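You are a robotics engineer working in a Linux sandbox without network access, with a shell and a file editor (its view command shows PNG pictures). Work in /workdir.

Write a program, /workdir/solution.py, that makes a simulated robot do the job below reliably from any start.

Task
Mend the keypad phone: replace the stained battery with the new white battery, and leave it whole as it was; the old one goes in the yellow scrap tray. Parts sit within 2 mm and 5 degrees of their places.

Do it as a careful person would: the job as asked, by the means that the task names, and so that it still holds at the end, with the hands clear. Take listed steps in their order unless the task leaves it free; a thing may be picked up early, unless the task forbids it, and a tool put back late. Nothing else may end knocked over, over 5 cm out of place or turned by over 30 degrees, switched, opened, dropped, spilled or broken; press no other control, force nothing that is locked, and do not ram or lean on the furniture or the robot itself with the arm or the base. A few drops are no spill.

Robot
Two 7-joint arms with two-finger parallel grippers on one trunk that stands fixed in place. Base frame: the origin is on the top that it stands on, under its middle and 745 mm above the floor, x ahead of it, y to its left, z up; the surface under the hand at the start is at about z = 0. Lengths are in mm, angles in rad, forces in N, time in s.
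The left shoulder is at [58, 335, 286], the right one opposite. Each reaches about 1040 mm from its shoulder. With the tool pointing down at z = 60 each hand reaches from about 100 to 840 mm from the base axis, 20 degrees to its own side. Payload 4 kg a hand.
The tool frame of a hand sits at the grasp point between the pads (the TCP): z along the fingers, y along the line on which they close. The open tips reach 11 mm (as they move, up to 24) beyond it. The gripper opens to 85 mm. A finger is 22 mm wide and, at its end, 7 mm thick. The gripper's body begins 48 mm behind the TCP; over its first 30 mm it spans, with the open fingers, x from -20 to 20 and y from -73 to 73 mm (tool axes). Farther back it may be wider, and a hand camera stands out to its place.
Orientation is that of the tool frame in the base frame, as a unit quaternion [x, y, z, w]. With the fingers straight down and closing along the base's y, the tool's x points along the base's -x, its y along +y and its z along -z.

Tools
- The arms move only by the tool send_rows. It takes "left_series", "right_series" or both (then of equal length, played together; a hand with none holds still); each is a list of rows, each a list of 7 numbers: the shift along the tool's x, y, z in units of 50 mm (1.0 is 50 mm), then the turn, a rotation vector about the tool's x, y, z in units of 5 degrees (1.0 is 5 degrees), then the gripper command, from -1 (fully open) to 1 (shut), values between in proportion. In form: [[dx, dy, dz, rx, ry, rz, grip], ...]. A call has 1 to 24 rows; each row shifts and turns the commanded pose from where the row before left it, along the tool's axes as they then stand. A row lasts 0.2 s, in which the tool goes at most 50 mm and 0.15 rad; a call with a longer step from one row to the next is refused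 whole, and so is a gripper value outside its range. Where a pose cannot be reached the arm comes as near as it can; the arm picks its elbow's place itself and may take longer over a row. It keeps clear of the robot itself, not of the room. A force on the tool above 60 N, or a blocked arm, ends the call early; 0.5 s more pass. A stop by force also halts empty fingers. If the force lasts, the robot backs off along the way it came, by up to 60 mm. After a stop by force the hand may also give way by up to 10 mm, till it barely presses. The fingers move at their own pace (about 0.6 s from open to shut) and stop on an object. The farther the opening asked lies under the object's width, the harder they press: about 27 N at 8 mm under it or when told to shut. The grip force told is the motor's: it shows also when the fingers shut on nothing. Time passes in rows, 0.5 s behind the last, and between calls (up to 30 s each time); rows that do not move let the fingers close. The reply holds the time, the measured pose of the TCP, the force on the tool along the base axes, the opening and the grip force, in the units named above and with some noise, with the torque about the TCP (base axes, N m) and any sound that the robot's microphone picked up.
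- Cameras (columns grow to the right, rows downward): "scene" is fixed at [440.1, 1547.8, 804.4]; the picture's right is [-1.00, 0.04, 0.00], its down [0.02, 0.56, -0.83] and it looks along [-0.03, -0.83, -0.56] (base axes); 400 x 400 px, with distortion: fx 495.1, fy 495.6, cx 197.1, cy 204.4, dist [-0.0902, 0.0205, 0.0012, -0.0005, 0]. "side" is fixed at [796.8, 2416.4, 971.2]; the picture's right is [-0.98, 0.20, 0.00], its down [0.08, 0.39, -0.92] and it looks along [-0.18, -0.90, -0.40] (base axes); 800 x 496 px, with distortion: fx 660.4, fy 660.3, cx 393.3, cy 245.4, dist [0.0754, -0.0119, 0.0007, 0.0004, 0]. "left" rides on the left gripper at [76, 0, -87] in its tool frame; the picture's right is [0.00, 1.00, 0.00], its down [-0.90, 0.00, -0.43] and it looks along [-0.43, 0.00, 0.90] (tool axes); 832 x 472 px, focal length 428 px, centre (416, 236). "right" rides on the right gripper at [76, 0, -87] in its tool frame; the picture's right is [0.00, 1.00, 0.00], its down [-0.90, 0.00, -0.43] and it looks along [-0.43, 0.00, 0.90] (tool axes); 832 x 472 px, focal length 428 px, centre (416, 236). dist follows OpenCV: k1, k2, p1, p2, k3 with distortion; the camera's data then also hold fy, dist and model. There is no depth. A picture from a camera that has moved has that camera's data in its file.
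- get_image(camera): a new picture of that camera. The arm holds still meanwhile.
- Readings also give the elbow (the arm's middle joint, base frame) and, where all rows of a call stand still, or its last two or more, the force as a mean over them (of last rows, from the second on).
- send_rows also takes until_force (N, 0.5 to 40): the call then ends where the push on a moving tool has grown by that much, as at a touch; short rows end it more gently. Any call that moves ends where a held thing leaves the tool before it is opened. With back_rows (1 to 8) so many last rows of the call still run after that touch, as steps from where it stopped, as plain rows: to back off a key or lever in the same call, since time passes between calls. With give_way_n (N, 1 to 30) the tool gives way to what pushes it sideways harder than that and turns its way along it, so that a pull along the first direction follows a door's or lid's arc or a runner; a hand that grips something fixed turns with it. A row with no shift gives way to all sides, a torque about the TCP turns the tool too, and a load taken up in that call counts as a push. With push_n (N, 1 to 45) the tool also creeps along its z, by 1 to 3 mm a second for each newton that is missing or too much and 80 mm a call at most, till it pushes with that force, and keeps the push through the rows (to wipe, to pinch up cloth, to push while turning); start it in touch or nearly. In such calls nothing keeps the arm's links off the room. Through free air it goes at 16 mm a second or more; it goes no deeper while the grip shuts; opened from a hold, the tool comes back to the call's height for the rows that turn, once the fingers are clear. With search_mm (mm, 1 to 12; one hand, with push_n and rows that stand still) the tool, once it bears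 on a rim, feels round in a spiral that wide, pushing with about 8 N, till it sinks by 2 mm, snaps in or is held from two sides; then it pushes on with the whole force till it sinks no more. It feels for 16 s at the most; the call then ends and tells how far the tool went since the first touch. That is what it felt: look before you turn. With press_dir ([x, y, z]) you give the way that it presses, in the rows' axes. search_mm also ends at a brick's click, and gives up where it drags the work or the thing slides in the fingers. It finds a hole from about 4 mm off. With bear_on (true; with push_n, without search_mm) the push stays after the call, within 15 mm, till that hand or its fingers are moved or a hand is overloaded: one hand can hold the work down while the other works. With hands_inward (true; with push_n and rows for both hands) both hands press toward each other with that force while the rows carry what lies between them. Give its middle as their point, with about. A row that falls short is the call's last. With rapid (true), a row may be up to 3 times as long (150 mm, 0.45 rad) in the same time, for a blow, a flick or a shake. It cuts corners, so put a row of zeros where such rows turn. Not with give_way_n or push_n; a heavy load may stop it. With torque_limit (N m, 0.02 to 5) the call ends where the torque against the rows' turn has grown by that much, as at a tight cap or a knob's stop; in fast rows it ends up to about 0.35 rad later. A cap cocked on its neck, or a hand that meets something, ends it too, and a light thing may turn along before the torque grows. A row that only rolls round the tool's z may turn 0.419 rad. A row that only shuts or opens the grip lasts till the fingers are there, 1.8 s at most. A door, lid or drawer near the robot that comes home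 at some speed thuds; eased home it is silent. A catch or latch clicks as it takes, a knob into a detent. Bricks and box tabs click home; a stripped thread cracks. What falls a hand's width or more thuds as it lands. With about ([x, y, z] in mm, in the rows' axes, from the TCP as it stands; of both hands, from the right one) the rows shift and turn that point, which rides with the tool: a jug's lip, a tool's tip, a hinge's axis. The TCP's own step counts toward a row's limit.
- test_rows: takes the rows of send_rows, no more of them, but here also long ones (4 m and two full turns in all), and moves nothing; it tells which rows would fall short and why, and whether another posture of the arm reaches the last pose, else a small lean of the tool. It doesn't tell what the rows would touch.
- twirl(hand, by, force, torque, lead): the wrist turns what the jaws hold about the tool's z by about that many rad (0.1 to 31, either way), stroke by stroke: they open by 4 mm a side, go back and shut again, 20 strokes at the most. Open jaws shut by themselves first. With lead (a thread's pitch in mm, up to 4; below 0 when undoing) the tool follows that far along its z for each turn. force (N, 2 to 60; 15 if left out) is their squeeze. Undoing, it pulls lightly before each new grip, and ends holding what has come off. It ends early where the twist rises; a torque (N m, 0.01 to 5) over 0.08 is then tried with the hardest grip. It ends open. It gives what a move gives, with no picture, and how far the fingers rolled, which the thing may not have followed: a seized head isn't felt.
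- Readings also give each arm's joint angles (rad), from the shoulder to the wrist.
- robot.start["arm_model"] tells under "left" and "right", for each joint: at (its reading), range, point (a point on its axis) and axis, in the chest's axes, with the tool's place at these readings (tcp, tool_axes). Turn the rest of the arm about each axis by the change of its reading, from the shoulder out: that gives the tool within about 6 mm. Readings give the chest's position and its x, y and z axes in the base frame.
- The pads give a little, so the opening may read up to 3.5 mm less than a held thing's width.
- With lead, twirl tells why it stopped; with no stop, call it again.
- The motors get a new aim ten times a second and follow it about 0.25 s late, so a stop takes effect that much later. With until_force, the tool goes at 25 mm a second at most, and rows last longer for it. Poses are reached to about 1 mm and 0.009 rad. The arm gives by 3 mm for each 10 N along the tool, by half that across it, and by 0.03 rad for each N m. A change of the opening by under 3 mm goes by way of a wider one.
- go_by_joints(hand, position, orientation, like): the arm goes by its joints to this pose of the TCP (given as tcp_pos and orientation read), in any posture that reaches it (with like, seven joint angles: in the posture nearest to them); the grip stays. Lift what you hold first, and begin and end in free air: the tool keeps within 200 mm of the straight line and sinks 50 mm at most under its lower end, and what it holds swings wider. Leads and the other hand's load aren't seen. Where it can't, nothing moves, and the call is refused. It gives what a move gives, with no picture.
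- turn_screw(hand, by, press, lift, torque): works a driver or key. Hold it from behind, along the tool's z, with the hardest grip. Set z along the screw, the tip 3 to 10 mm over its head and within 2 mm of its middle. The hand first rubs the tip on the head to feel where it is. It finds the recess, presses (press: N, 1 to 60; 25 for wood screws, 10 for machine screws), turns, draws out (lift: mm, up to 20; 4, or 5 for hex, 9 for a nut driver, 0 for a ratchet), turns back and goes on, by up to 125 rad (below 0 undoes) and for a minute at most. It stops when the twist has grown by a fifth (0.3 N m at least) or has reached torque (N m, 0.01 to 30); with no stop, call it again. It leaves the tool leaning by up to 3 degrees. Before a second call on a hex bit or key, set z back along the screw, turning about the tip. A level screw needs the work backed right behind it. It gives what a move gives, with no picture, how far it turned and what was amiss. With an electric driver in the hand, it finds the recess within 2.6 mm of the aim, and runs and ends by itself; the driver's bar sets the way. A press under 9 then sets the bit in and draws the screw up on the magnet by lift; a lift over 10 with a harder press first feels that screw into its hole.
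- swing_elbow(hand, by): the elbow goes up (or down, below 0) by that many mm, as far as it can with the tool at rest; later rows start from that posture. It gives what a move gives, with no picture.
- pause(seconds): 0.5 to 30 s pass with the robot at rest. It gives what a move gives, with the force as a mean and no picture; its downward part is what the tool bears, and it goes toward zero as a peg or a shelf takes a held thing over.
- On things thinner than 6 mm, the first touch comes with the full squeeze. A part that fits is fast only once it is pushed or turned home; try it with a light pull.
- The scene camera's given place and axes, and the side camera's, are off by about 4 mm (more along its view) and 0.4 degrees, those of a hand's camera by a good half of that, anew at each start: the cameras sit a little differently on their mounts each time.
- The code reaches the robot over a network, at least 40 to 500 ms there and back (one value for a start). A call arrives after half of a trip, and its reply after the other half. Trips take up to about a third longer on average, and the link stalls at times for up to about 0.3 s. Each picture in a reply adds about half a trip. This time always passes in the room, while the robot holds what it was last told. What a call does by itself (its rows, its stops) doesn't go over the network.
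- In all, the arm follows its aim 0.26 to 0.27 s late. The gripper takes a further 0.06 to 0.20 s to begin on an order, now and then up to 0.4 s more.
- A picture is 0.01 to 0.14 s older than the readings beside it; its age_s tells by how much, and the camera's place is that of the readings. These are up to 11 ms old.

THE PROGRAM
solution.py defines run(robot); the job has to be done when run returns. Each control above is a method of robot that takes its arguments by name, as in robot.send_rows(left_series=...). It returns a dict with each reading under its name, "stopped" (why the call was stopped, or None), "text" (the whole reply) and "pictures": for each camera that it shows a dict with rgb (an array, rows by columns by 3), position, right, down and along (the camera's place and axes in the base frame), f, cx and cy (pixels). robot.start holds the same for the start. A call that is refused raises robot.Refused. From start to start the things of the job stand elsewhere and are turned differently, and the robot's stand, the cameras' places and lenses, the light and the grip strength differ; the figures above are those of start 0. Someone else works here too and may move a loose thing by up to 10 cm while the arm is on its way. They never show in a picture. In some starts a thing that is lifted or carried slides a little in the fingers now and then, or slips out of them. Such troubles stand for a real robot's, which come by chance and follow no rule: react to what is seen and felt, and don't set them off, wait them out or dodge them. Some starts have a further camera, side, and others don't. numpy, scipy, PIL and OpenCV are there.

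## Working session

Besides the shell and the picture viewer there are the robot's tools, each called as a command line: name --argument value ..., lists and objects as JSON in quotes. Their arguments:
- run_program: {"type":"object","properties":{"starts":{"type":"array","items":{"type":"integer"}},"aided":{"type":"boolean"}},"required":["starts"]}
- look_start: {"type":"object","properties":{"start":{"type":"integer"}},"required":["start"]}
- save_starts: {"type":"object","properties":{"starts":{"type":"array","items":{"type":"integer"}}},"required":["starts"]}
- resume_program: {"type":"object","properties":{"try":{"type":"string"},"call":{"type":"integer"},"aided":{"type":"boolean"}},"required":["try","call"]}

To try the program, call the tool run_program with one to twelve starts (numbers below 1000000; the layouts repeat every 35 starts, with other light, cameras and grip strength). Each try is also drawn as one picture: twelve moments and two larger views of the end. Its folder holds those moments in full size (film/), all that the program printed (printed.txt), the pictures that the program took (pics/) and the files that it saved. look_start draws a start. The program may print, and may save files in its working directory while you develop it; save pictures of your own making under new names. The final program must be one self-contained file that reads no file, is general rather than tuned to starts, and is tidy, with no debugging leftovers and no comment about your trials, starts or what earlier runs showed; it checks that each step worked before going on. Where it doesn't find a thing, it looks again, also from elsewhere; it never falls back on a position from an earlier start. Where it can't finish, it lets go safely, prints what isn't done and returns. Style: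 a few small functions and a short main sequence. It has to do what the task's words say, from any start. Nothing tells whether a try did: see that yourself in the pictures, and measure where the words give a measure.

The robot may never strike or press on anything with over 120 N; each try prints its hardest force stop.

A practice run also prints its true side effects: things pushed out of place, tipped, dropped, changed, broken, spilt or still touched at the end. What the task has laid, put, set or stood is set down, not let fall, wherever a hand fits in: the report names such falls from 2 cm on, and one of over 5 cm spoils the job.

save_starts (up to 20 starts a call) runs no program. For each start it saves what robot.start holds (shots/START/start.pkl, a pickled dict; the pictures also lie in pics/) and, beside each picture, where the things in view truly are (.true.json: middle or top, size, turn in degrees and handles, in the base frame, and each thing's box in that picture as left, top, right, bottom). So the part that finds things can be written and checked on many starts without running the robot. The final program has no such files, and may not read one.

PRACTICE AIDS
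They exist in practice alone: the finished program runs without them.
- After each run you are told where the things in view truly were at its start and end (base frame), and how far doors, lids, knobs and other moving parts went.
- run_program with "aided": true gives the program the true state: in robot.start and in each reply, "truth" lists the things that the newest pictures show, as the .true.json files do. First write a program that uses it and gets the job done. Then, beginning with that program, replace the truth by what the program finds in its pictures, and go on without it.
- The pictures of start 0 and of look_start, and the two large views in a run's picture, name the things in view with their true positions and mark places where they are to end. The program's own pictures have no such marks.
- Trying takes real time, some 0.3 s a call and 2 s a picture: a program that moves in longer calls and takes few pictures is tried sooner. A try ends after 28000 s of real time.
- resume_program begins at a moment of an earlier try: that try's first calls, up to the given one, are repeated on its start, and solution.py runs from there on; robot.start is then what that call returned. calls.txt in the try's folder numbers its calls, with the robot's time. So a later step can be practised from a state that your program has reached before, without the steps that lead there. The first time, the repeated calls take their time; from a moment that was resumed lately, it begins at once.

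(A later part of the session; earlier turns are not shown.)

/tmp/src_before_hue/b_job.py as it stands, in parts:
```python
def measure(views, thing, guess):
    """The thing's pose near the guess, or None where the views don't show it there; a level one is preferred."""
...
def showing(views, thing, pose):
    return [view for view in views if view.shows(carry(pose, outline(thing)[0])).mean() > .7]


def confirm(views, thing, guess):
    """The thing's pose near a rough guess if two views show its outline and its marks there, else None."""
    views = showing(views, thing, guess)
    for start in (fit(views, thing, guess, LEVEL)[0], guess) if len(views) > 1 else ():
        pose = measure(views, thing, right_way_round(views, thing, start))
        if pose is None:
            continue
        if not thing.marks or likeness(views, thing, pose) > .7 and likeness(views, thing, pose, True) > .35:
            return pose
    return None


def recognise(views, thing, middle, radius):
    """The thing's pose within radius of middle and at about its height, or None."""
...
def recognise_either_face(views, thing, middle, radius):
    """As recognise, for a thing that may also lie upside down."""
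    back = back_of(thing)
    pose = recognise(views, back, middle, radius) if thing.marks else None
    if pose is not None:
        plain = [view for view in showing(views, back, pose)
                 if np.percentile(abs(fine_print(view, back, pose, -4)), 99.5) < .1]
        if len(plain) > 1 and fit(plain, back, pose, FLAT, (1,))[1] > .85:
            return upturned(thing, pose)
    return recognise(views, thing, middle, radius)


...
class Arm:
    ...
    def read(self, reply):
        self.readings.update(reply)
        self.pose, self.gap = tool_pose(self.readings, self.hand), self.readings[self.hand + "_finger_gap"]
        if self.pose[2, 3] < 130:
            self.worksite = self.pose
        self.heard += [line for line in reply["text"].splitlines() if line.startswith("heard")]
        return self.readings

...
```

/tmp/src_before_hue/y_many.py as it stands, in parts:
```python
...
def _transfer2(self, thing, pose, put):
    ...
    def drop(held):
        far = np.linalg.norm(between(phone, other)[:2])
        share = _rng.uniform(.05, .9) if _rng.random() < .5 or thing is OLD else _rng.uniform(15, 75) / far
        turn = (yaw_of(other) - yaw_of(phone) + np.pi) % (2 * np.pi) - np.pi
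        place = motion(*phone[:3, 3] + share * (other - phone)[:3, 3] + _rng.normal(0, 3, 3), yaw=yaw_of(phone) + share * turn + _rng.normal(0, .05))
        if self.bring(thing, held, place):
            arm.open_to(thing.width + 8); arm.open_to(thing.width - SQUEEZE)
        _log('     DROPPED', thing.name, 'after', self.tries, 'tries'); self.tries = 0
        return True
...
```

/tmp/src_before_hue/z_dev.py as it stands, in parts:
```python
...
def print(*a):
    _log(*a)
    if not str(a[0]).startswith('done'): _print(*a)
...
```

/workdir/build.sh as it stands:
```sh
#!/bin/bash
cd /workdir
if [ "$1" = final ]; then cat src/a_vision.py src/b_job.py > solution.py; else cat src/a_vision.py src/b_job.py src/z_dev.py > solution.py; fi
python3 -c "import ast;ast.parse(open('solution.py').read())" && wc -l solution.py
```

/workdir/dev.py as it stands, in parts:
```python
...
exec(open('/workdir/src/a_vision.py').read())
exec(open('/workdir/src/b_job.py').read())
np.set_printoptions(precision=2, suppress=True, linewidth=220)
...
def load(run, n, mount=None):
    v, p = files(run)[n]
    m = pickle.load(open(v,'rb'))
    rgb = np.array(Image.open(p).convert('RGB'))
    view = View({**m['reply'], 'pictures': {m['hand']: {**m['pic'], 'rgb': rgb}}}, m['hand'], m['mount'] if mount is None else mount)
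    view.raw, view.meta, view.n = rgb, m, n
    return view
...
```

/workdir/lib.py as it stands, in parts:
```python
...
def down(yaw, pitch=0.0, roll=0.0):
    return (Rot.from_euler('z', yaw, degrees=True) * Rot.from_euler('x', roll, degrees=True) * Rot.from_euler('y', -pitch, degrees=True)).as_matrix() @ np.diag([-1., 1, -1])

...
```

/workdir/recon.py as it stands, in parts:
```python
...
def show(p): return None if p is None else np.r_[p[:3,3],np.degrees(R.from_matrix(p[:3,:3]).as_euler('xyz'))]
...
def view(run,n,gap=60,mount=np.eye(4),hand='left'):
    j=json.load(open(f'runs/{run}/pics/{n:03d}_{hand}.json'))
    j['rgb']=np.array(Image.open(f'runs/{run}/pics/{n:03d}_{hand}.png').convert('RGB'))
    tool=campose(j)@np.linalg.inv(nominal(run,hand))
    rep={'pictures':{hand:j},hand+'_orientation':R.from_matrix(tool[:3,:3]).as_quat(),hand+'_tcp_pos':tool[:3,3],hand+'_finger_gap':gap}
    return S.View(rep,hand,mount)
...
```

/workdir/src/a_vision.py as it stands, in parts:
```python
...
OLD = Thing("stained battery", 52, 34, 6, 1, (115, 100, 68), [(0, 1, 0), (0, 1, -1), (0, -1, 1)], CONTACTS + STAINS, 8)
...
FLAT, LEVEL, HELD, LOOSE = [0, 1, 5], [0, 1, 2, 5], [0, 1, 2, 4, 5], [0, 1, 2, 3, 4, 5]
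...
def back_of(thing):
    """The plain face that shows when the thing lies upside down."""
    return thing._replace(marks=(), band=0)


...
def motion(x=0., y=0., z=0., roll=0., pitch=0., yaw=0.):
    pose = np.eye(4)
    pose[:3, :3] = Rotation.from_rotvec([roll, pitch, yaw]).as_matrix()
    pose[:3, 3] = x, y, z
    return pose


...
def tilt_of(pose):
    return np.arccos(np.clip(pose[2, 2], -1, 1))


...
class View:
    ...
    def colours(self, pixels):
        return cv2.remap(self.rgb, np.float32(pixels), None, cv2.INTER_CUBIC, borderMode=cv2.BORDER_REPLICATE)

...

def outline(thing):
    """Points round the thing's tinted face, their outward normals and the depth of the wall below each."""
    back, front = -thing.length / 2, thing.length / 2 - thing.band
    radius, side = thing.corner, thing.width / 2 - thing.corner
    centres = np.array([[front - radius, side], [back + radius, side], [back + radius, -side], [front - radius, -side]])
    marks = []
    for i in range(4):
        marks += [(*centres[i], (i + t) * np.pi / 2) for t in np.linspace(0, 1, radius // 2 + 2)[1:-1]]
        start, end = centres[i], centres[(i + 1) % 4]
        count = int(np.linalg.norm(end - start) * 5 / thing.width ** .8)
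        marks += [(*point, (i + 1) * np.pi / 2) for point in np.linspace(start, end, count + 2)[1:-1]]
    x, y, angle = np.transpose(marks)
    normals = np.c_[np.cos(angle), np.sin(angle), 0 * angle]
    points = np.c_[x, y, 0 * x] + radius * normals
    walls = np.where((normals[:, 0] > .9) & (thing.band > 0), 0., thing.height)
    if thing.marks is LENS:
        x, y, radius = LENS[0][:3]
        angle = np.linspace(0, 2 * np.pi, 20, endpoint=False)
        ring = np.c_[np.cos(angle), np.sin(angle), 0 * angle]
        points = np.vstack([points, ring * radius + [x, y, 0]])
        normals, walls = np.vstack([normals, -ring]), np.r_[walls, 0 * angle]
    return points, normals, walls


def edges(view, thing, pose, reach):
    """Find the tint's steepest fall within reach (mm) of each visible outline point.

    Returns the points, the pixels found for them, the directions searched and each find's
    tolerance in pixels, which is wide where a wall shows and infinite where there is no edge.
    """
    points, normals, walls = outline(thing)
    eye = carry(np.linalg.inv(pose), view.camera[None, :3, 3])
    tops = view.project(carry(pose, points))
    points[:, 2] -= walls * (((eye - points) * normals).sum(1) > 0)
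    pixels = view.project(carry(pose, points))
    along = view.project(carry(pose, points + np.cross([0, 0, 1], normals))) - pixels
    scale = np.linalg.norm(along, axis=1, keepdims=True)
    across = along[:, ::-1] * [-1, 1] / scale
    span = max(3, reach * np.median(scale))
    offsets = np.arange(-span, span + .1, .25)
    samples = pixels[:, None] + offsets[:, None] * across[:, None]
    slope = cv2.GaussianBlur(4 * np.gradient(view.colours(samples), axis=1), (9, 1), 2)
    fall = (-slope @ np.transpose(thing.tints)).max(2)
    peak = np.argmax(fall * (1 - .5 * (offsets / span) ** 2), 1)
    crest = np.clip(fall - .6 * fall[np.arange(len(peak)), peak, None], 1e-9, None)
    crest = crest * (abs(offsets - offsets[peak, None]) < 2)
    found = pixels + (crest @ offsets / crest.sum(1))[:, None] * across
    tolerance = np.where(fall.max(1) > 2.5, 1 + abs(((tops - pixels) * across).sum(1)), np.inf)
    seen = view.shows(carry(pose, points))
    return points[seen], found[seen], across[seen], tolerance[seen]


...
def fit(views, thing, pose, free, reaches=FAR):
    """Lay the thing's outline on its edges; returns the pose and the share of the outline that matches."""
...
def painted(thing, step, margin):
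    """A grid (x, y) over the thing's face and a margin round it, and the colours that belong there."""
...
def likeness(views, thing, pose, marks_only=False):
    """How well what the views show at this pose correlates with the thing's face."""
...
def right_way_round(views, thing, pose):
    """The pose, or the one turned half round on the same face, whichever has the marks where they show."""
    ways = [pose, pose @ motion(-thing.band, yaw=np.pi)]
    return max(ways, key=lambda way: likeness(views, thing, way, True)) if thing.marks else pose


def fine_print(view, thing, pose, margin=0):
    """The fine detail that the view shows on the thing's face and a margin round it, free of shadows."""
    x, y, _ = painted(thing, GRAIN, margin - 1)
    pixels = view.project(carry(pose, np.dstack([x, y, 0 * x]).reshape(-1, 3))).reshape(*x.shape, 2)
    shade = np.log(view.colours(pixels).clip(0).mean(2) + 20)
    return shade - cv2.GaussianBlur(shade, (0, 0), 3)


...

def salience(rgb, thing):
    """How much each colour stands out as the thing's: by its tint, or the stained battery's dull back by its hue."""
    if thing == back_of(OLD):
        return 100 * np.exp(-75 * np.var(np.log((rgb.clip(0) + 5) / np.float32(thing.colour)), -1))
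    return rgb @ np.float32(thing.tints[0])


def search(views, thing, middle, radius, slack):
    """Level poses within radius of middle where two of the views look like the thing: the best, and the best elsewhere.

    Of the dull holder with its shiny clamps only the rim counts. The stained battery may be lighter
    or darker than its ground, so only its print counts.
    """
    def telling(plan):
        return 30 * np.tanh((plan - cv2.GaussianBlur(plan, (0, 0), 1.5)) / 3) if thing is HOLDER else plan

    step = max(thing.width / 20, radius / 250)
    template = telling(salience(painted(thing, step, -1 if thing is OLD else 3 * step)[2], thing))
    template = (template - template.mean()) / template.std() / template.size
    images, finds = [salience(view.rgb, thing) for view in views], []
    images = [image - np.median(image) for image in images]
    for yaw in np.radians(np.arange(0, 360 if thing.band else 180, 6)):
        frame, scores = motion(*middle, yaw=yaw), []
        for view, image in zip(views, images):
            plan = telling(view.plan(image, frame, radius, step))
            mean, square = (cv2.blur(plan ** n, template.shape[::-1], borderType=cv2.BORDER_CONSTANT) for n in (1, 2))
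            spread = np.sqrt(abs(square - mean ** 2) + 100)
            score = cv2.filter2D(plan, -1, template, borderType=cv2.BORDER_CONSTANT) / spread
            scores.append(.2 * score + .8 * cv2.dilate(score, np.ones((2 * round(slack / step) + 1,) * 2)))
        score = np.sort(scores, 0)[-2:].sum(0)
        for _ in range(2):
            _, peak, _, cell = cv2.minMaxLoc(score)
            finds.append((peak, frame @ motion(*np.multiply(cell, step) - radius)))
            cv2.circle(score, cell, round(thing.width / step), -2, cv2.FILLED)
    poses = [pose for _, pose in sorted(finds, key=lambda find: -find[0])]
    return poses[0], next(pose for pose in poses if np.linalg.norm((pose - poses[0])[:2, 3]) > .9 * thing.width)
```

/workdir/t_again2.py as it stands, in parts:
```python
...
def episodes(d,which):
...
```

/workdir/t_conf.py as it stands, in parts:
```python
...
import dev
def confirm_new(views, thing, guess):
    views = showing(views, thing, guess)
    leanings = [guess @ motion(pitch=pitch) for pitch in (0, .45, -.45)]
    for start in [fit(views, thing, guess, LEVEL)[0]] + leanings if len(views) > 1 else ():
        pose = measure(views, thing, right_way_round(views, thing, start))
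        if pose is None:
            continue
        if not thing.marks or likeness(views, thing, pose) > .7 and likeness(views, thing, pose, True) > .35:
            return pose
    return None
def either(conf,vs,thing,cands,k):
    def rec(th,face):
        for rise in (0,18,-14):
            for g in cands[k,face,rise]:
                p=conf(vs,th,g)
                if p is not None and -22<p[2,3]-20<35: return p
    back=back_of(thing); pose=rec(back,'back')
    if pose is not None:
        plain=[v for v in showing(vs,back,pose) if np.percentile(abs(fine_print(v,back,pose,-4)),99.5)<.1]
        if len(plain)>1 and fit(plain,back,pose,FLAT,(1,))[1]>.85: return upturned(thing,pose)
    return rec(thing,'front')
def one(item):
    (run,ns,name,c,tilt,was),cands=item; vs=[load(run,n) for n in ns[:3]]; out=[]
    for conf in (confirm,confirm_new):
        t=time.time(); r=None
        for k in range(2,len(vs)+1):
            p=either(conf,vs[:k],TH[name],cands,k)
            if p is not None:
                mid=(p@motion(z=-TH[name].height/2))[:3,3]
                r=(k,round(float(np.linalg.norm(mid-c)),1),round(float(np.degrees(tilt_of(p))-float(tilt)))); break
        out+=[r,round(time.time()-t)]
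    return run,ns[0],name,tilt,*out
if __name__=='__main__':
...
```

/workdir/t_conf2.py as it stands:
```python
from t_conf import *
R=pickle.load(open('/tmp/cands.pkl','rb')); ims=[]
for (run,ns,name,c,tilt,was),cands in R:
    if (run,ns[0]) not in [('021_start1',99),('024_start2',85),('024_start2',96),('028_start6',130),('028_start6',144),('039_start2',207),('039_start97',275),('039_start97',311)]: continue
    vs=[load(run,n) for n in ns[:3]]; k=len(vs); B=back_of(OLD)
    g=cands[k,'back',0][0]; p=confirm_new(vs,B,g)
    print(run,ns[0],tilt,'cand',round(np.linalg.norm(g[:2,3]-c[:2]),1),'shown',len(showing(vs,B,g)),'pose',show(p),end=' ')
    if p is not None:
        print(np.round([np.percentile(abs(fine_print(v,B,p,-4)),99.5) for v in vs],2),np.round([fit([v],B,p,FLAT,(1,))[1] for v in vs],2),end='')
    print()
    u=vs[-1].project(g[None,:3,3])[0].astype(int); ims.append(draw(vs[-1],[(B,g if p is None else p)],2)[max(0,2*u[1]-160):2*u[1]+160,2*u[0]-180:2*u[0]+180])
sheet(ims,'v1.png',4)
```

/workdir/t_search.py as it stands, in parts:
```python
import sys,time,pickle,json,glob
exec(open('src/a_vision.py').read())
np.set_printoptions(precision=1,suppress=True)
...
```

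View /workdir/v1.png

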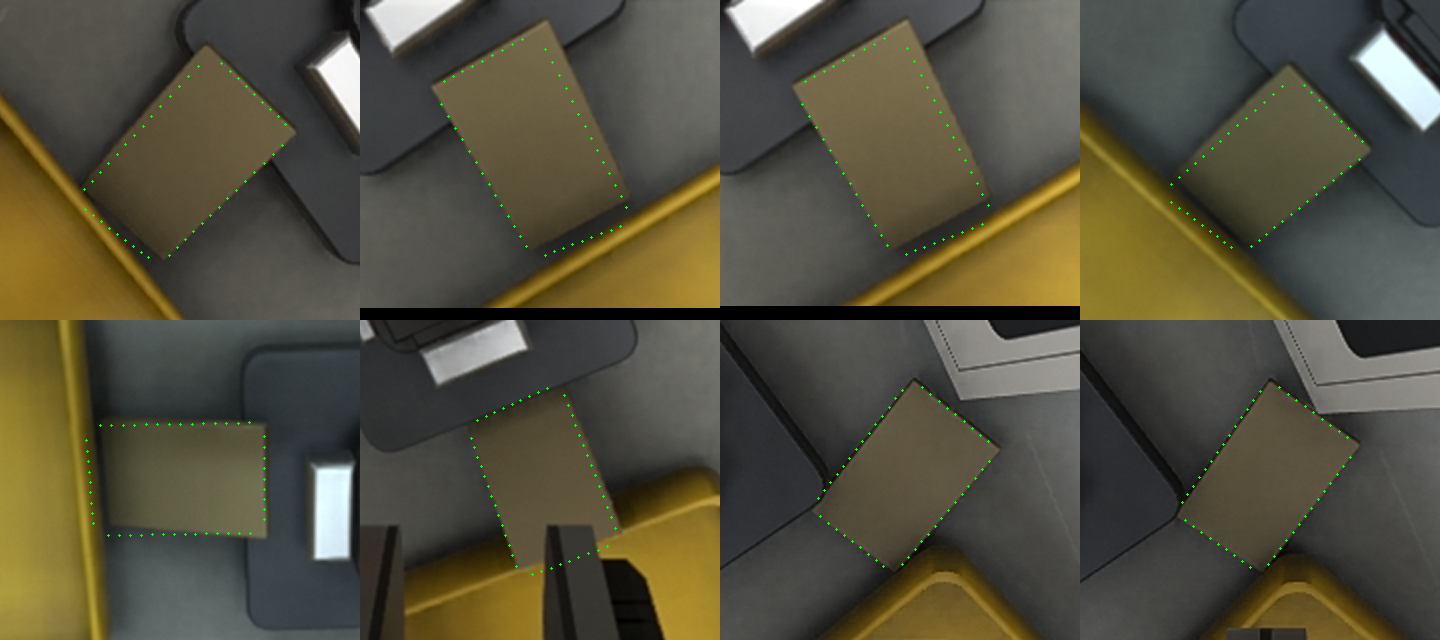

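```bash
cd /workdir && python3 - <<'E'
p='src/a_vision.py'; s=open(p).read()
def rep(a,b):
    global s
    assert s.count(a)==1,(s.count(a),a)
    s=s.replace(a,b)
a=s.index('def salience('); b=s.index('def search(')
s=s[:a]+s[b:]
rep('def outline(thing):','''def tinted(rgb, thing):
    """The colours as the thing's tints, a channel for each; the stained battery's dull back goes by its hue instead."""
    if thing == back_of(OLD):
        return 100 * np.exp(-75 * np.var(np.log((rgb.clip(0) + 5) / np.float32(thing.colour)), -1, keepdims=True))
    return rgb @ np.float32(thing.tints).T


def outline(thing):''')
rep('''    slope = cv2.GaussianBlur(4 * np.gradient(view.colours(samples), axis=1), (9, 1), 2)
    fall = (-slope @ np.transpose(thing.tints)).max(2)
''','''    slope = cv2.GaussianBlur(4 * np.gradient(tinted(view.colours(samples), thing), axis=1), (9, 1), 2)
    fall = np.atleast_3d(-slope).max(2)
''')
rep('telling(salience(painted(thing, step, -1 if thing is OLD else 3 * step)[2], thing))','telling(tinted(painted(thing, step, -1 if thing is OLD else 3 * step)[2], thing)[..., 0])')
rep('[salience(view.rgb, thing) for view in views]','[tinted(view.rgb, thing)[..., 0] for view in views]')
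open(p,'w').write(s)
p='src/b_job.py'; s=open(p).read()
rep('''    for start in (fit(views, thing, guess, LEVEL)[0], guess) if len(views) > 1 else ():
''','''    if len(views) < 2:
        return None
    for start in [fit(views, thing, guess, LEVEL)[0]] + [guess @ motion(pitch=pitch) for pitch in (0, .45, -.45)]:
''')
open(p,'w').write(s)
E
python3 t_conf2.py
```

```text
021_start1 99 162 cand 2.1 shown 3 pose [ 562.54 -345.12   13.97   -1.24   20.43  145.15] [0.03 0.03 0.03] [0.98 0.83 0.91]
024_start2 85 161 cand 2.5 shown 3 pose [395.01 441.83  20.91  33.84 -17.19  40.6 ] [0.02 0.03 0.03] [0.96 0.57 0.85]
024_start2 96 161 cand 2.5 shown 3 pose [394.75 442.    21.1   33.23 -17.62  40.6 ] [0.03 0.03 0.03] [0.98 0.67 0.85]
028_start6 130 161 cand 2.5 shown 3 pose [ 557.1  -348.68   13.53   -5.75   13.09  133.34] [0.04 0.04 0.05] [0.85 0.93 1.  ]
028_start6 144 161 cand 1.0 shown 2 pose [ 557.   -348.17   12.86   -2.15   14.97  133.89] [0.05 0.06] [0.93 1.  ]
039_start2 207 146 cand 2.4 shown 3 pose [386.53 441.12  19.68   1.85  39.39  45.2 ] [0.02 0.2  0.16] [0.78 0.89 0.94]
039_start97 275 180 cand 4.2 shown 3 pose [439.67 407.85   4.91   0.     0.   152.26] [0.02 0.02 0.02] [0.89 0.98 0.93]
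039_start97 311 180 cand 4.2 shown 3 pose [444.99 406.2    4.71   0.     0.   155.13] [0.01 0.01 0.01] [0.91 0.98 0.98]
```

View /workdir/v1.png

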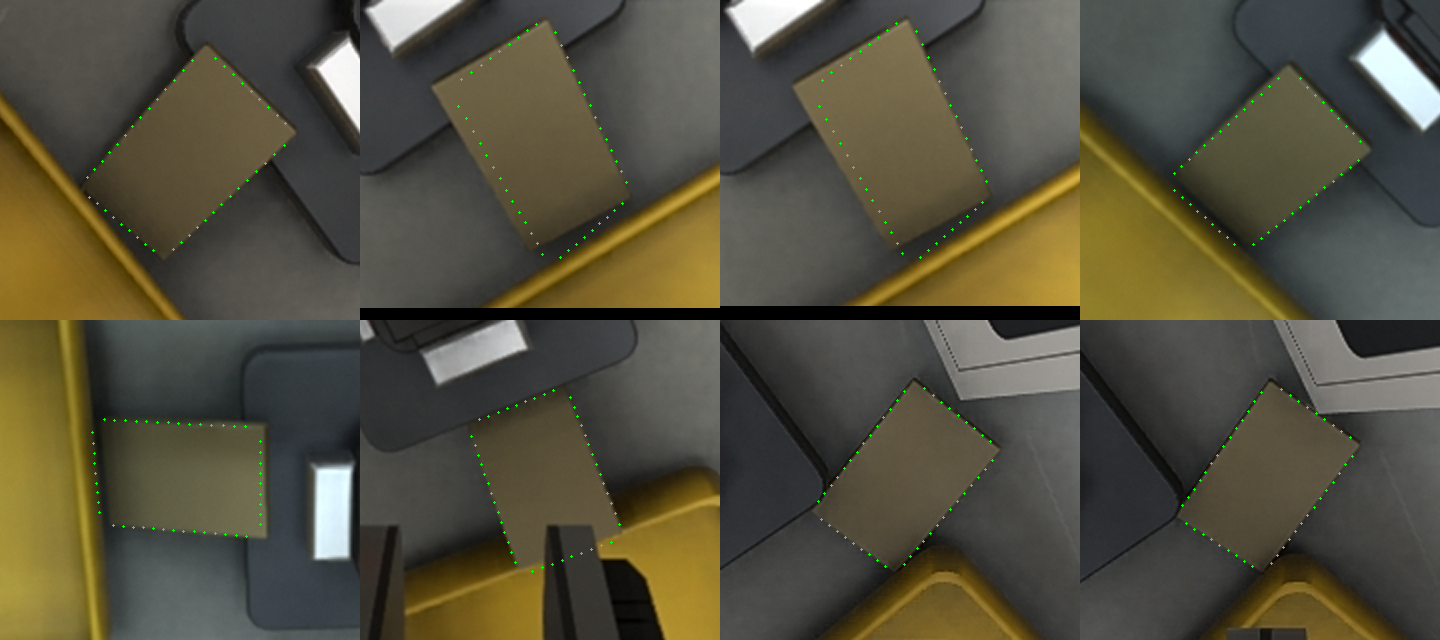

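```bash
cd /workdir && cp src/a_vision.py /tmp/a_keep.py && sed -i 's/1 + abs(((tops - pixels) \* across).sum(1)), np.inf)/1 + (thing != back_of(OLD)) * abs(((tops - pixels) * across).sum(1)), np.inf)/' src/a_vision.py && python3 t_conf2.py; cp /tmp/a_keep.py src/a_vision.py
```

```text
021_start1 99 162 cand 2.1 shown 3 pose [ 562.53 -345.15   12.72    4.35   21.5   145.38] [0.02 0.03 0.02] [0.96 0.8  0.93]
024_start2 85 161 cand 2.5 shown 3 pose [393.96 444.9   13.13   1.54 -21.22  40.75] [0.02 0.02 0.03] [0.83 0.98 0.96]
024_start2 96 161 cand 2.5 shown 3 pose [393.98 444.51  15.16   7.16 -14.59  40.99] [0.02 0.02 0.02] [0.59 0.72 0.65]
028_start6 130 161 cand 2.5 shown 3 pose [ 556.95 -348.66   13.66   -4.95   13.69  133.95] [0.04 0.04 0.05] [0.87 0.74 0.87]
028_start6 144 161 cand 1.0 shown 2 pose [ 557.36 -348.83   14.83   -8.21   15.33  134.14] [0.06 0.06] [0.7  0.91]
039_start2 207 146 cand 2.4 shown 3 pose None 
039_start97 275 180 cand 4.2 shown 3 pose [439.49 408.15   4.8    4.53   3.44 152.81] [0.02 0.02 0.02] [0.87 0.87 0.89]
039_start97 311 180 cand 4.2 shown 3 pose [444.71 406.36   5.31   0.55   3.73 155.34] [0.01 0.01 0.01] [0.87 0.85 0.98]
```

```bash
cd /workdir && cat > t_one2.py <<'E'
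from t_again2 import *
for e in episodes('/workdir/runs/039_start2',['stained battery']):
    if not e[5]: print(one(e))
E
python3 t_one2.py; sed -i 's/for conf in (confirm,confirm_new):/for conf in (confirm,):/; s/return run,ns\[0\],name,tilt,\*out/return run,ns[0],name,tilt,*out,*out/' t_conf.py; OMP_NUM_THREADS=1 timeout 500 python3 t_conf.py | tr -d "'" | sed 's/ battery//' | cut -c1-62
```

```text
('039_start2', 207, 11, False, '146', None)
(021_start1, 94, stained, 162, None, 5, None, 5)
(021_start1, 99, stained, 162, None, 9, None, 9)
(021_start1, 132, stained, 162, None, 8, None, 8)
(021_start24, 144, white, 26, None, 16, None, 16)
(023_start26, 83, stained, 180, (2, 1.5, -10), 0, (2, 1.5, -10
(024_start1, 181, cover, 28, (3, 10.2, 1), 2, (3, 10.2, 1), 2)
(024_start11, 91, stained, 46, None, 15, None, 15)
(024_start11, 111, stained, 46, None, 15, None, 15)
(024_start11, 140, stained, 76, None, 2, None, 2)
(024_start2, 85, stained, 161, None, 8, None, 8)
(024_start2, 96, stained, 161, None, 8, None, 8)
(024_start3, 272, cover, 90, None, 6, None, 6)
(025_start16, 128, white, 15, None, 9, None, 9)
(025_start3, 128, white, 8, (2, 2.1, 8), 0, (2, 2.1, 8), 0)
(027_start1, 87, stained, 20, (2, 0.8, -9), 2, (2, 0.8, -9), 2
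(027_start23, 84, stained, 44, None, 1, None, 1)
(027_start23, 89, stained, 44, None, 2, None, 2)
(027_start33, 81, stained, 18, (2, 2.0, -8), 1, (2, 2.0, -8), 
(028_start12, 167, white, 15, None, 6, None, 6)
(028_start6, 119, stained, 161, None, 4, None, 4)
(039_start1, 93, cover, 161, None, 14, None, 14)
(039_start2, 207, stained, 146, None, 2, None, 2)
(039_start97, 178, stained, 180, None, 3, None, 3)
(039_start97, 211, stained, 180, None, 6, None, 6)
(039_start97, 275, stained, 180, None, 14, None, 14)
256 [25 25] [323 323] END
```

```bash
cd /workdir && cat > t_one3.py <<'E'
from t_again2 import *
B=back_of(OLD)
for run,n0 in (('039_start2',207),('039_start97',178),('039_start97',211),('021_start1',94),('028_start6',119)):
  for e in episodes('/workdir/runs/'+run,['stained battery']):
    if e[1][0]!=n0: continue
    vs=[]
    for n in e[1][:6]:
        vs=vs[-2:]+[load(run,n)]
        if len(vs)>1:
            p=recognise(vs,B,np.r_[e[3][:2]+[7,-9],20.],180)
            print(run,n,e[4],show(p),*(() if p is None else (np.round([np.percentile(abs(fine_print(v,B,p,-4)),99.5) for v in showing(vs,B,p)],2),np.round([fit([v],B,p,FLAT,(1,))[1] for v in showing(vs,B,p)],2))))
E
python3 t_one3.py
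```

```text
039_start2 209 146 [385.23 440.34  15.63   0.     0.    43.61] [0.05 0.19] [0.76 0.74]
039_start2 211 146 [386.53 441.12  19.68   1.85  39.39  45.2 ] [0.02 0.2  0.16] [0.78 0.89 0.94]
039_start2 214 146 [387.   441.97  19.21  -2.05  45.56  43.9 ] [0.19 0.17 0.01] [0.97 0.97 1.  ]
039_start2 216 146 [386.25 441.79  24.23 -15.72  27.98  42.27] [0.16 0.04] [0.94 0.85]
039_start2 218 146 None
039_start97 180 180 [397.64 423.15   4.83   0.     0.   134.3 ] [0.05 0.03] [0.7  0.72]
039_start97 213 180 [410.54 427.49  14.52   3.75  14.36 138.58] [0.08] [0.93]
021_start1 96 162 [ 562.35 -345.39   13.42   -2.     20.97  144.82] [0.03 0.03] [0.93 0.83]
028_start6 121 161 [ 557.56 -348.59   14.55   -1.06   12.09  134.38] [0.08 0.03] [0.8  0.93]
028_start6 123 161 [ 557.3  -348.46   13.99   -5.41   13.93  133.54] [0.08 0.04 0.05] [0.85 0.96 1.  ]
028_start6 126 161 [ 557.5  -348.99   14.34   -8.54   12.46  132.57] [0.03 0.05 0.03] [0.96 1.   0.87]
```

```bash
cd /workdir && python3 - <<'E'
s=open('t_conf.py').read()
a=s.index('def confirm_new'); b=s.index('def either')
s=s[:a]+'''def confirm_new(views, thing, guess):
    views = showing(views, thing, guess)
    if len(views) < 2:
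        return None
    starts = [fit(views, thing, guess, LEVEL)[0]] + [guess @ motion(pitch=pitch) for pitch in (0, .45, -.45)]
    poses = [measure(views, thing, right_way_round(views, thing, start)) for start in starts]
    poses = [pose for pose in poses if pose is not None and (not thing.marks or likeness(views, thing, pose) > .7 and likeness(views, thing, pose, True) > .35)]
    return max(poses, key=lambda pose: fit(views, thing, pose, FLAT, (1,))[1] - .2 * tilt_of(pose), default=None)
'''+s[b:]
s=s.replace("if len(plain)>1 and","if plain and thing is OLD or len(plain)>1 and").replace("for conf in (confirm,):","for conf in (confirm,confirm_new):").replace("*out,*out","*out")
open('t_conf.py','w').write(s)
E
OMP_NUM_THREADS=1 nohup python3 t_conf.py > /tmp/conf.log 2>&1 &
for i in $(seq 57); do grep -q END /tmp/conf.log && break; sleep 10; done; cat /tmp/conf.log | tr -d "'" | sed 's/ battery//'
```

```text
(021_start24, 144, white, 26, None, 11, None, 12)
(023_start26, 83, stained, 180, (2, 1.5, -10), 0, (2, 1.5, -10), 1)
(024_start1, 181, cover, 28, (3, 10.2, 1), 2, (3, 10.2, 1), 4)
(024_start11, 91, stained, 46, None, 12, None, 12)
(024_start11, 111, stained, 46, None, 13, None, 15)
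(024_start11, 140, stained, 76, None, 2, None, 2)
(024_start3, 272, cover, 90, None, 5, None, 5)
(025_start16, 128, white, 15, None, 9, None, 9)
(025_start3, 128, white, 8, (2, 2.1, 8), 0, (2, 1.3, 4), 2)
(027_start1, 87, stained, 20, (2, 0.8, -9), 1, (2, 2.1, 0), 3)
(027_start23, 84, stained, 44, None, 2, None, 2)
(027_start23, 89, stained, 44, None, 2, None, 3)
(027_start33, 81, stained, 18, (2, 2.0, -8), 1, (2, 2.0, -8), 2)
(028_start12, 167, white, 15, None, 7, None, 9)
(039_start1, 93, cover, 161, None, 16, None, 16)
(039_start2, 207, stained, 146, (2, 5.4, 34), 0, (2, 5.4, 34), 1)
(039_start97, 211, stained, 180, (2, 8.8, -15), 0, (2, 8.8, -15), 1)
256 [17 15] [234 568] END
```

```bash
cd /workdir && python3 - <<'E'
p='src/b_job.py'; s=open(p).read()
def rep(a,b):
    global s
    assert s.count(a)==1,(s.count(a),a)
    s=s.replace(a,b)
rep('''        if len(plain) > 1 and fit(plain, back, pose, FLAT, (1,))[1] > .85:
''','''        if plain and thing is OLD or len(plain) > 1 and fit(plain, back, pose, FLAT, (1,))[1] > .85:
''')
rep('''    """As recognise, for a thing that may also lie upside down."""''','''    """As recognise, for a thing that may also lie upside down; a back without a hue of its own needs more proof."""''')
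open(p,'w').write(s)
E
sed -i "s/_DROPS = .*/_DROPS = {'lay_cover_aside': 3, 'scrap_old': 4, 'fit_new': 3, 'fit_cover': 1}/; s/share = _rng.uniform(.05, .9) if _rng.random() < .5 or thing is OLD else _rng.uniform(15, 75) \/ far/share = _rng.uniform(.15, .8) if _rng.random() < .4 or thing is OLD else _rng.uniform(15, 65) \/ far/" src/y_many.py; ./build.sh && cat src/y_many.py >> solution.py
```

```text
958 solution.py
```

run_program --starts '[2,6,9,14,17,21,26,30]' --aided true

```text
start 2: the program ran to its end; ended at 1186 s after 578 calls; force stops 0; side effects: none; picture: runs/040_start2/film.png
truly, at the start (base frame, mm): white battery middle [637.0, 618.0, 16.0], turned -100.0 degrees; keypad phone middle [463.0, 520.0, 30.0], turned -135.0 degrees; red battery cover middle [463.0, 520.0, 35.0], turned -135.0 degrees; yellow scrap tray top [325.0, 396.0, 4.0], turned -135.0 degrees; iron phone holder middle [463.0, 520.0, 15.0], turned -135.0 degrees; scrap tray middle [325.0, 396.0, 14.0], turned -135.0 degrees; battery leaflet middle [686.0, 350.0, 133.0], turned -138.0 degrees; battery rest middle [637.0, 618.0, 7.0], turned -100.0 degrees
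truly, at the end (base frame, mm): white battery middle [637.0, 618.0, 16.0], turned -100.0 degrees; keypad phone middle [463.0, 520.0, 30.0], turned -135.0 degrees; red battery cover middle [355.0, 572.0, 4.0], turned -134.0 degrees; stained battery middle [389.0, 448.0, 3.0], turned 135.0 degrees; yellow scrap tray top [329.0, 400.0, 4.0], turned -135.0 degrees; scrap tray middle [329.0, 400.0, 14.0], turned -135.0 degrees; iron phone holder middle [463.0, 520.0, 15.0], turned -135.0 degrees; battery leaflet middle [686.0, 350.0, 133.0], turned -138.0 degrees
the cover slipped out of the fingers
the stained battery slipped out of the fingers
stopped: could not put the stained battery in its place; not done: put the stained battery in the tray, fit the white battery, snap the cover on

start 6: the program ran to its end; ended at 1046 s after 606 calls; force stops 0; side effects: none; picture: runs/040_start6/film.png
truly, at the start (base frame, mm): white battery middle [813.0, -454.0, 16.0], turned 125.0 degrees; keypad phone middle [626.0, -428.0, 30.0], turned 135.0 degrees; red battery cover middle [626.0, -428.0, 35.0], turned 135.0 degrees; yellow scrap tray top [502.0, -290.0, 4.0], turned 135.0 degrees; battery leaflet middle [457.0, -624.0, 133.0], turned 115.0 degrees; scrap tray middle [502.0, -290.0, 14.0], turned 135.0 degrees; iron phone holder middle [626.0, -428.0, 15.0], turned 135.0 degrees
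truly, at the end (base frame, mm): white battery middle [813.0, -454.0, 16.0], turned 125.0 degrees; keypad phone middle [626.0, -428.0, 30.0], turned 135.0 degrees; red battery cover middle [678.0, -317.0, 4.0], turned 135.0 degrees; stained battery middle [528.0, -357.0, 3.0], turned 135.0 degrees; yellow scrap tray top [483.0, -287.0, 4.0], turned 135.0 degrees; scrap tray middle [483.0, -287.0, 14.0], turned 135.0 degrees; iron phone holder middle [626.0, -428.0, 15.0], turned 135.0 degrees; battery leaflet middle [457.0, -624.0, 133.0], turned 115.0 degrees; battery rest middle [813.0, -454.0, 7.0], turned 125.0 degrees
the stained battery slipped out of the fingers
stopped: could not put the stained battery in its place; not done: put the stained battery in the tray, fit the white battery, snap the cover on

start 9: the program ran to its end; ended at 1170 s after 594 calls; force stops 0; side effects: none; picture: runs/040_start9/film.png
truly, at the start (base frame, mm): white battery middle [479.0, 714.0, 16.0], turned -105.0 degrees; keypad phone middle [463.0, 520.0, 30.0], turned -135.0 degrees; red battery cover middle [463.0, 520.0, 35.0], turned -135.0 degrees; yellow scrap tray top [325.0, 396.0, 4.0], turned -135.0 degrees; iron phone holder middle [463.0, 520.0, 15.0], turned -135.0 degrees; battery rest middle [479.0, 714.0, 7.0], turned -105.0 degrees; scrap tray middle [325.0, 396.0, 14.0], turned -135.0 degrees; battery leaflet middle [706.0, 363.0, 133.0], turned -119.0 degrees; small yellow plug middle [771.0, 769.0, 4.0], turned -135.0 degrees
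truly, at the end (base frame, mm): white battery middle [443.0, 561.0, 31.0], turned -126.0 degrees; keypad phone middle [463.0, 520.0, 30.0], turned -135.0 degrees; red battery cover middle [342.0, 578.0, 4.0], turned -130.0 degrees; stained battery middle [327.0, 396.0, 7.0], turned -145.0 degrees; yellow scrap tray top [325.0, 396.0, 4.0], turned -147.0 degrees; battery leaflet middle [706.0, 363.0, 133.0], turned -119.0 degrees; iron phone holder middle [463.0, 520.0, 15.0], turned -135.0 degrees; battery rest middle [479.0, 714.0, 7.0], turned -105.0 degrees; purple phone middle [880.0, 668.0, 40.0], turned -135.0 degrees; small yellow plug middle [771.0, 769.0, 4.0], turned -135.0 degrees; scrap tray middle [325.0, 396.0, 14.0], turned -147.0 degrees
stopped: could not find the white battery; not done: fit the white battery, snap the cover on

start 14: the program ran to its end; ended at 1005 s after 584 calls; force stops 0; side effects: none; picture: runs/040_start14/film.png
truly, at the start (base frame, mm): white battery middle [606.0, 640.0, 16.0], turned -99.0 degrees; keypad phone middle [463.0, 520.0, 30.0], turned -135.0 degrees; red battery cover middle [463.0, 520.0, 35.0], turned -135.0 degrees; yellow scrap tray top [325.0, 396.0, 4.0], turned -135.0 degrees; iron phone holder middle [463.0, 520.0, 15.0], turned -135.0 degrees; battery leaflet middle [563.0, 353.0, 133.0], turned -137.0 degrees; battery rest middle [606.0, 640.0, 7.0], turned -99.0 degrees; scrap tray middle [325.0, 396.0, 14.0], turned -135.0 degrees
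truly, at the end (base frame, mm): white battery middle [457.0, 513.0, 34.0], turned -135.0 degrees; keypad phone middle [463.0, 520.0, 30.0], turned -135.0 degrees; red battery cover middle [463.0, 520.0, 35.0], turned -135.0 degrees; stained battery middle [328.0, 401.0, 7.0], turned 46.0 degrees; yellow scrap tray top [326.0, 395.0, 4.0], turned -135.0 degrees; iron phone holder middle [463.0, 520.0, 15.0], turned -135.0 degrees; battery leaflet middle [563.0, 353.0, 133.0], turned -137.0 degrees; scrap tray middle [326.0, 395.0, 14.0], turned -135.0 degrees; battery rest middle [608.0, 641.0, 7.0], turned -98.0 degrees; small yellow plug middle [771.0, 769.0, 4.0], turned -135.0 degrees

start 17: the program ran to its end; ended at 770 s after 496 calls; force stops 0; side effects: none; picture: runs/040_start17/film.png
truly, at the start (base frame, mm): white battery middle [560.0, 697.0, 16.0], turned -146.0 degrees; keypad phone middle [463.0, 520.0, 30.0], turned -135.0 degrees; red battery cover middle [463.0, 520.0, 35.0], turned -135.0 degrees; yellow scrap tray top [325.0, 396.0, 4.0], turned -135.0 degrees; iron phone holder middle [463.0, 520.0, 15.0], turned -135.0 degrees; battery rest middle [560.0, 697.0, 7.0], turned -146.0 degrees; scrap tray middle [325.0, 396.0, 14.0], turned -135.0 degrees; battery leaflet middle [593.0, 319.0, 133.0], turned -116.0 degrees
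truly, at the end (base frame, mm): white battery middle [457.0, 514.0, 34.0], turned -135.0 degrees; keypad phone middle [463.0, 520.0, 30.0], turned -135.0 degrees; red battery cover middle [463.0, 520.0, 35.0], turned -135.0 degrees; stained battery middle [338.0, 396.0, 7.0], turned 80.0 degrees; yellow scrap tray top [327.0, 389.0, 4.0], turned -135.0 degrees; iron phone holder middle [463.0, 520.0, 15.0], turned -135.0 degrees; battery leaflet middle [593.0, 319.0, 133.0], turned -116.0 degrees; scrap tray middle [327.0, 389.0, 14.0], turned -135.0 degrees; battery rest middle [560.0, 697.0, 7.0], turned -146.0 degrees; small yellow plug middle [771.0, 769.0, 4.0], turned -135.0 degrees
the stained battery slipped out of the fingers

start 21: the program ran to its end; ended at 734 s after 554 calls; force stops 0; side effects: none; picture: runs/040_start21/film.png
truly, at the start (base frame, mm): white battery middle [435.0, 680.0, 16.0], turned -174.0 degrees; keypad phone middle [463.0, 520.0, 30.0], turned -135.0 degrees; red battery cover middle [463.0, 520.0, 35.0], turned -135.0 degrees; yellow scrap tray top [325.0, 396.0, 4.0], turned -135.0 degrees; battery rest middle [435.0, 680.0, 7.0], turned -174.0 degrees; iron phone holder middle [463.0, 520.0, 15.0], turned -135.0 degrees; scrap tray middle [325.0, 396.0, 14.0], turned -135.0 degrees; battery leaflet middle [642.0, 357.0, 133.0], turned -117.0 degrees
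truly, at the end (base frame, mm): white battery middle [457.0, 513.0, 34.0], turned -135.0 degrees; keypad phone middle [463.0, 520.0, 30.0], turned -135.0 degrees; red battery cover middle [463.0, 520.0, 35.0], turned -135.0 degrees; stained battery middle [326.0, 396.0, 7.0], turned -113.0 degrees; yellow scrap tray top [324.0, 395.0, 4.0], turned -135.0 degrees; iron phone holder middle [463.0, 520.0, 15.0], turned -135.0 degrees; battery rest middle [436.0, 678.0, 7.0], turned -172.0 degrees; battery leaflet middle [642.0, 357.0, 133.0], turned -117.0 degrees; scrap tray middle [324.0, 395.0, 14.0], turned -135.0 degrees; small yellow plug middle [771.0, 769.0, 4.0], turned -135.0 degrees

start 26: the program ran to its end; ended at 777 s after 510 calls; force stops 0; side effects: none; picture: runs/040_start26/film.png
truly, at the start (base frame, mm): white battery middle [621.0, 677.0, 16.0], turned -140.0 degrees; keypad phone middle [463.0, 520.0, 30.0], turned -135.0 degrees; red battery cover middle [463.0, 520.0, 35.0], turned -135.0 degrees; yellow scrap tray top [325.0, 396.0, 4.0], turned -135.0 degrees; iron phone holder middle [463.0, 520.0, 15.0], turned -135.0 degrees; battery leaflet middle [657.0, 404.0, 133.0], turned -129.0 degrees; battery rest middle [621.0, 677.0, 7.0], turned -140.0 degrees; scrap tray middle [325.0, 396.0, 14.0], turned -135.0 degrees
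truly, at the end (base frame, mm): white battery middle [456.0, 514.0, 34.0], turned -135.0 degrees; keypad phone middle [463.0, 520.0, 30.0], turned -135.0 degrees; red battery cover middle [463.0, 520.0, 35.0], turned -135.0 degrees; stained battery middle [325.0, 397.0, 7.0], turned -136.0 degrees; yellow scrap tray top [324.0, 395.0, 4.0], turned -135.0 degrees; iron phone holder middle [463.0, 520.0, 15.0], turned -135.0 degrees; battery leaflet middle [657.0, 404.0, 133.0], turned -129.0 degrees; scrap tray middle [324.0, 395.0, 14.0], turned -135.0 degrees; battery rest middle [621.0, 677.0, 7.0], turned -140.0 degrees; small yellow plug middle [771.0, 769.0, 4.0], turned -135.0 degrees
the cover slipped out of the fingers

start 30: the program ran to its end; ended at 911 s after 663 calls; force stops 0; side effects: none; picture: runs/040_start30/film.png
truly, at the start (base frame, mm): white battery middle [670.0, 610.0, 16.0], turned -139.0 degrees; keypad phone middle [463.0, 520.0, 30.0], turned -135.0 degrees; red battery cover middle [463.0, 520.0, 35.0], turned -135.0 degrees; yellow scrap tray top [325.0, 396.0, 4.0], turned -135.0 degrees; iron phone holder middle [463.0, 520.0, 15.0], turned -135.0 degrees; battery rest middle [670.0, 610.0, 7.0], turned -139.0 degrees; scrap tray middle [325.0, 396.0, 14.0], turned -135.0 degrees; battery leaflet middle [613.0, 298.0, 133.0], turned -132.0 degrees
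truly, at the end (base frame, mm): white battery middle [457.0, 514.0, 34.0], turned -135.0 degrees; keypad phone middle [463.0, 520.0, 30.0], turned -135.0 degrees; red battery cover middle [463.0, 520.0, 35.0], turned -135.0 degrees; stained battery middle [324.0, 397.0, 7.0], turned -70.0 degrees; yellow scrap tray top [324.0, 395.0, 4.0], turned -135.0 degrees; iron phone holder middle [463.0, 520.0, 15.0], turned -135.0 degrees; scrap tray middle [324.0, 395.0, 14.0], turned -135.0 degrees; battery leaflet middle [613.0, 298.0, 133.0], turned -132.0 degrees; battery rest middle [670.0, 610.0, 7.0], turned -139.0 degrees; small yellow plug middle [771.0, 769.0, 4.0], turned -135.0 degrees
```

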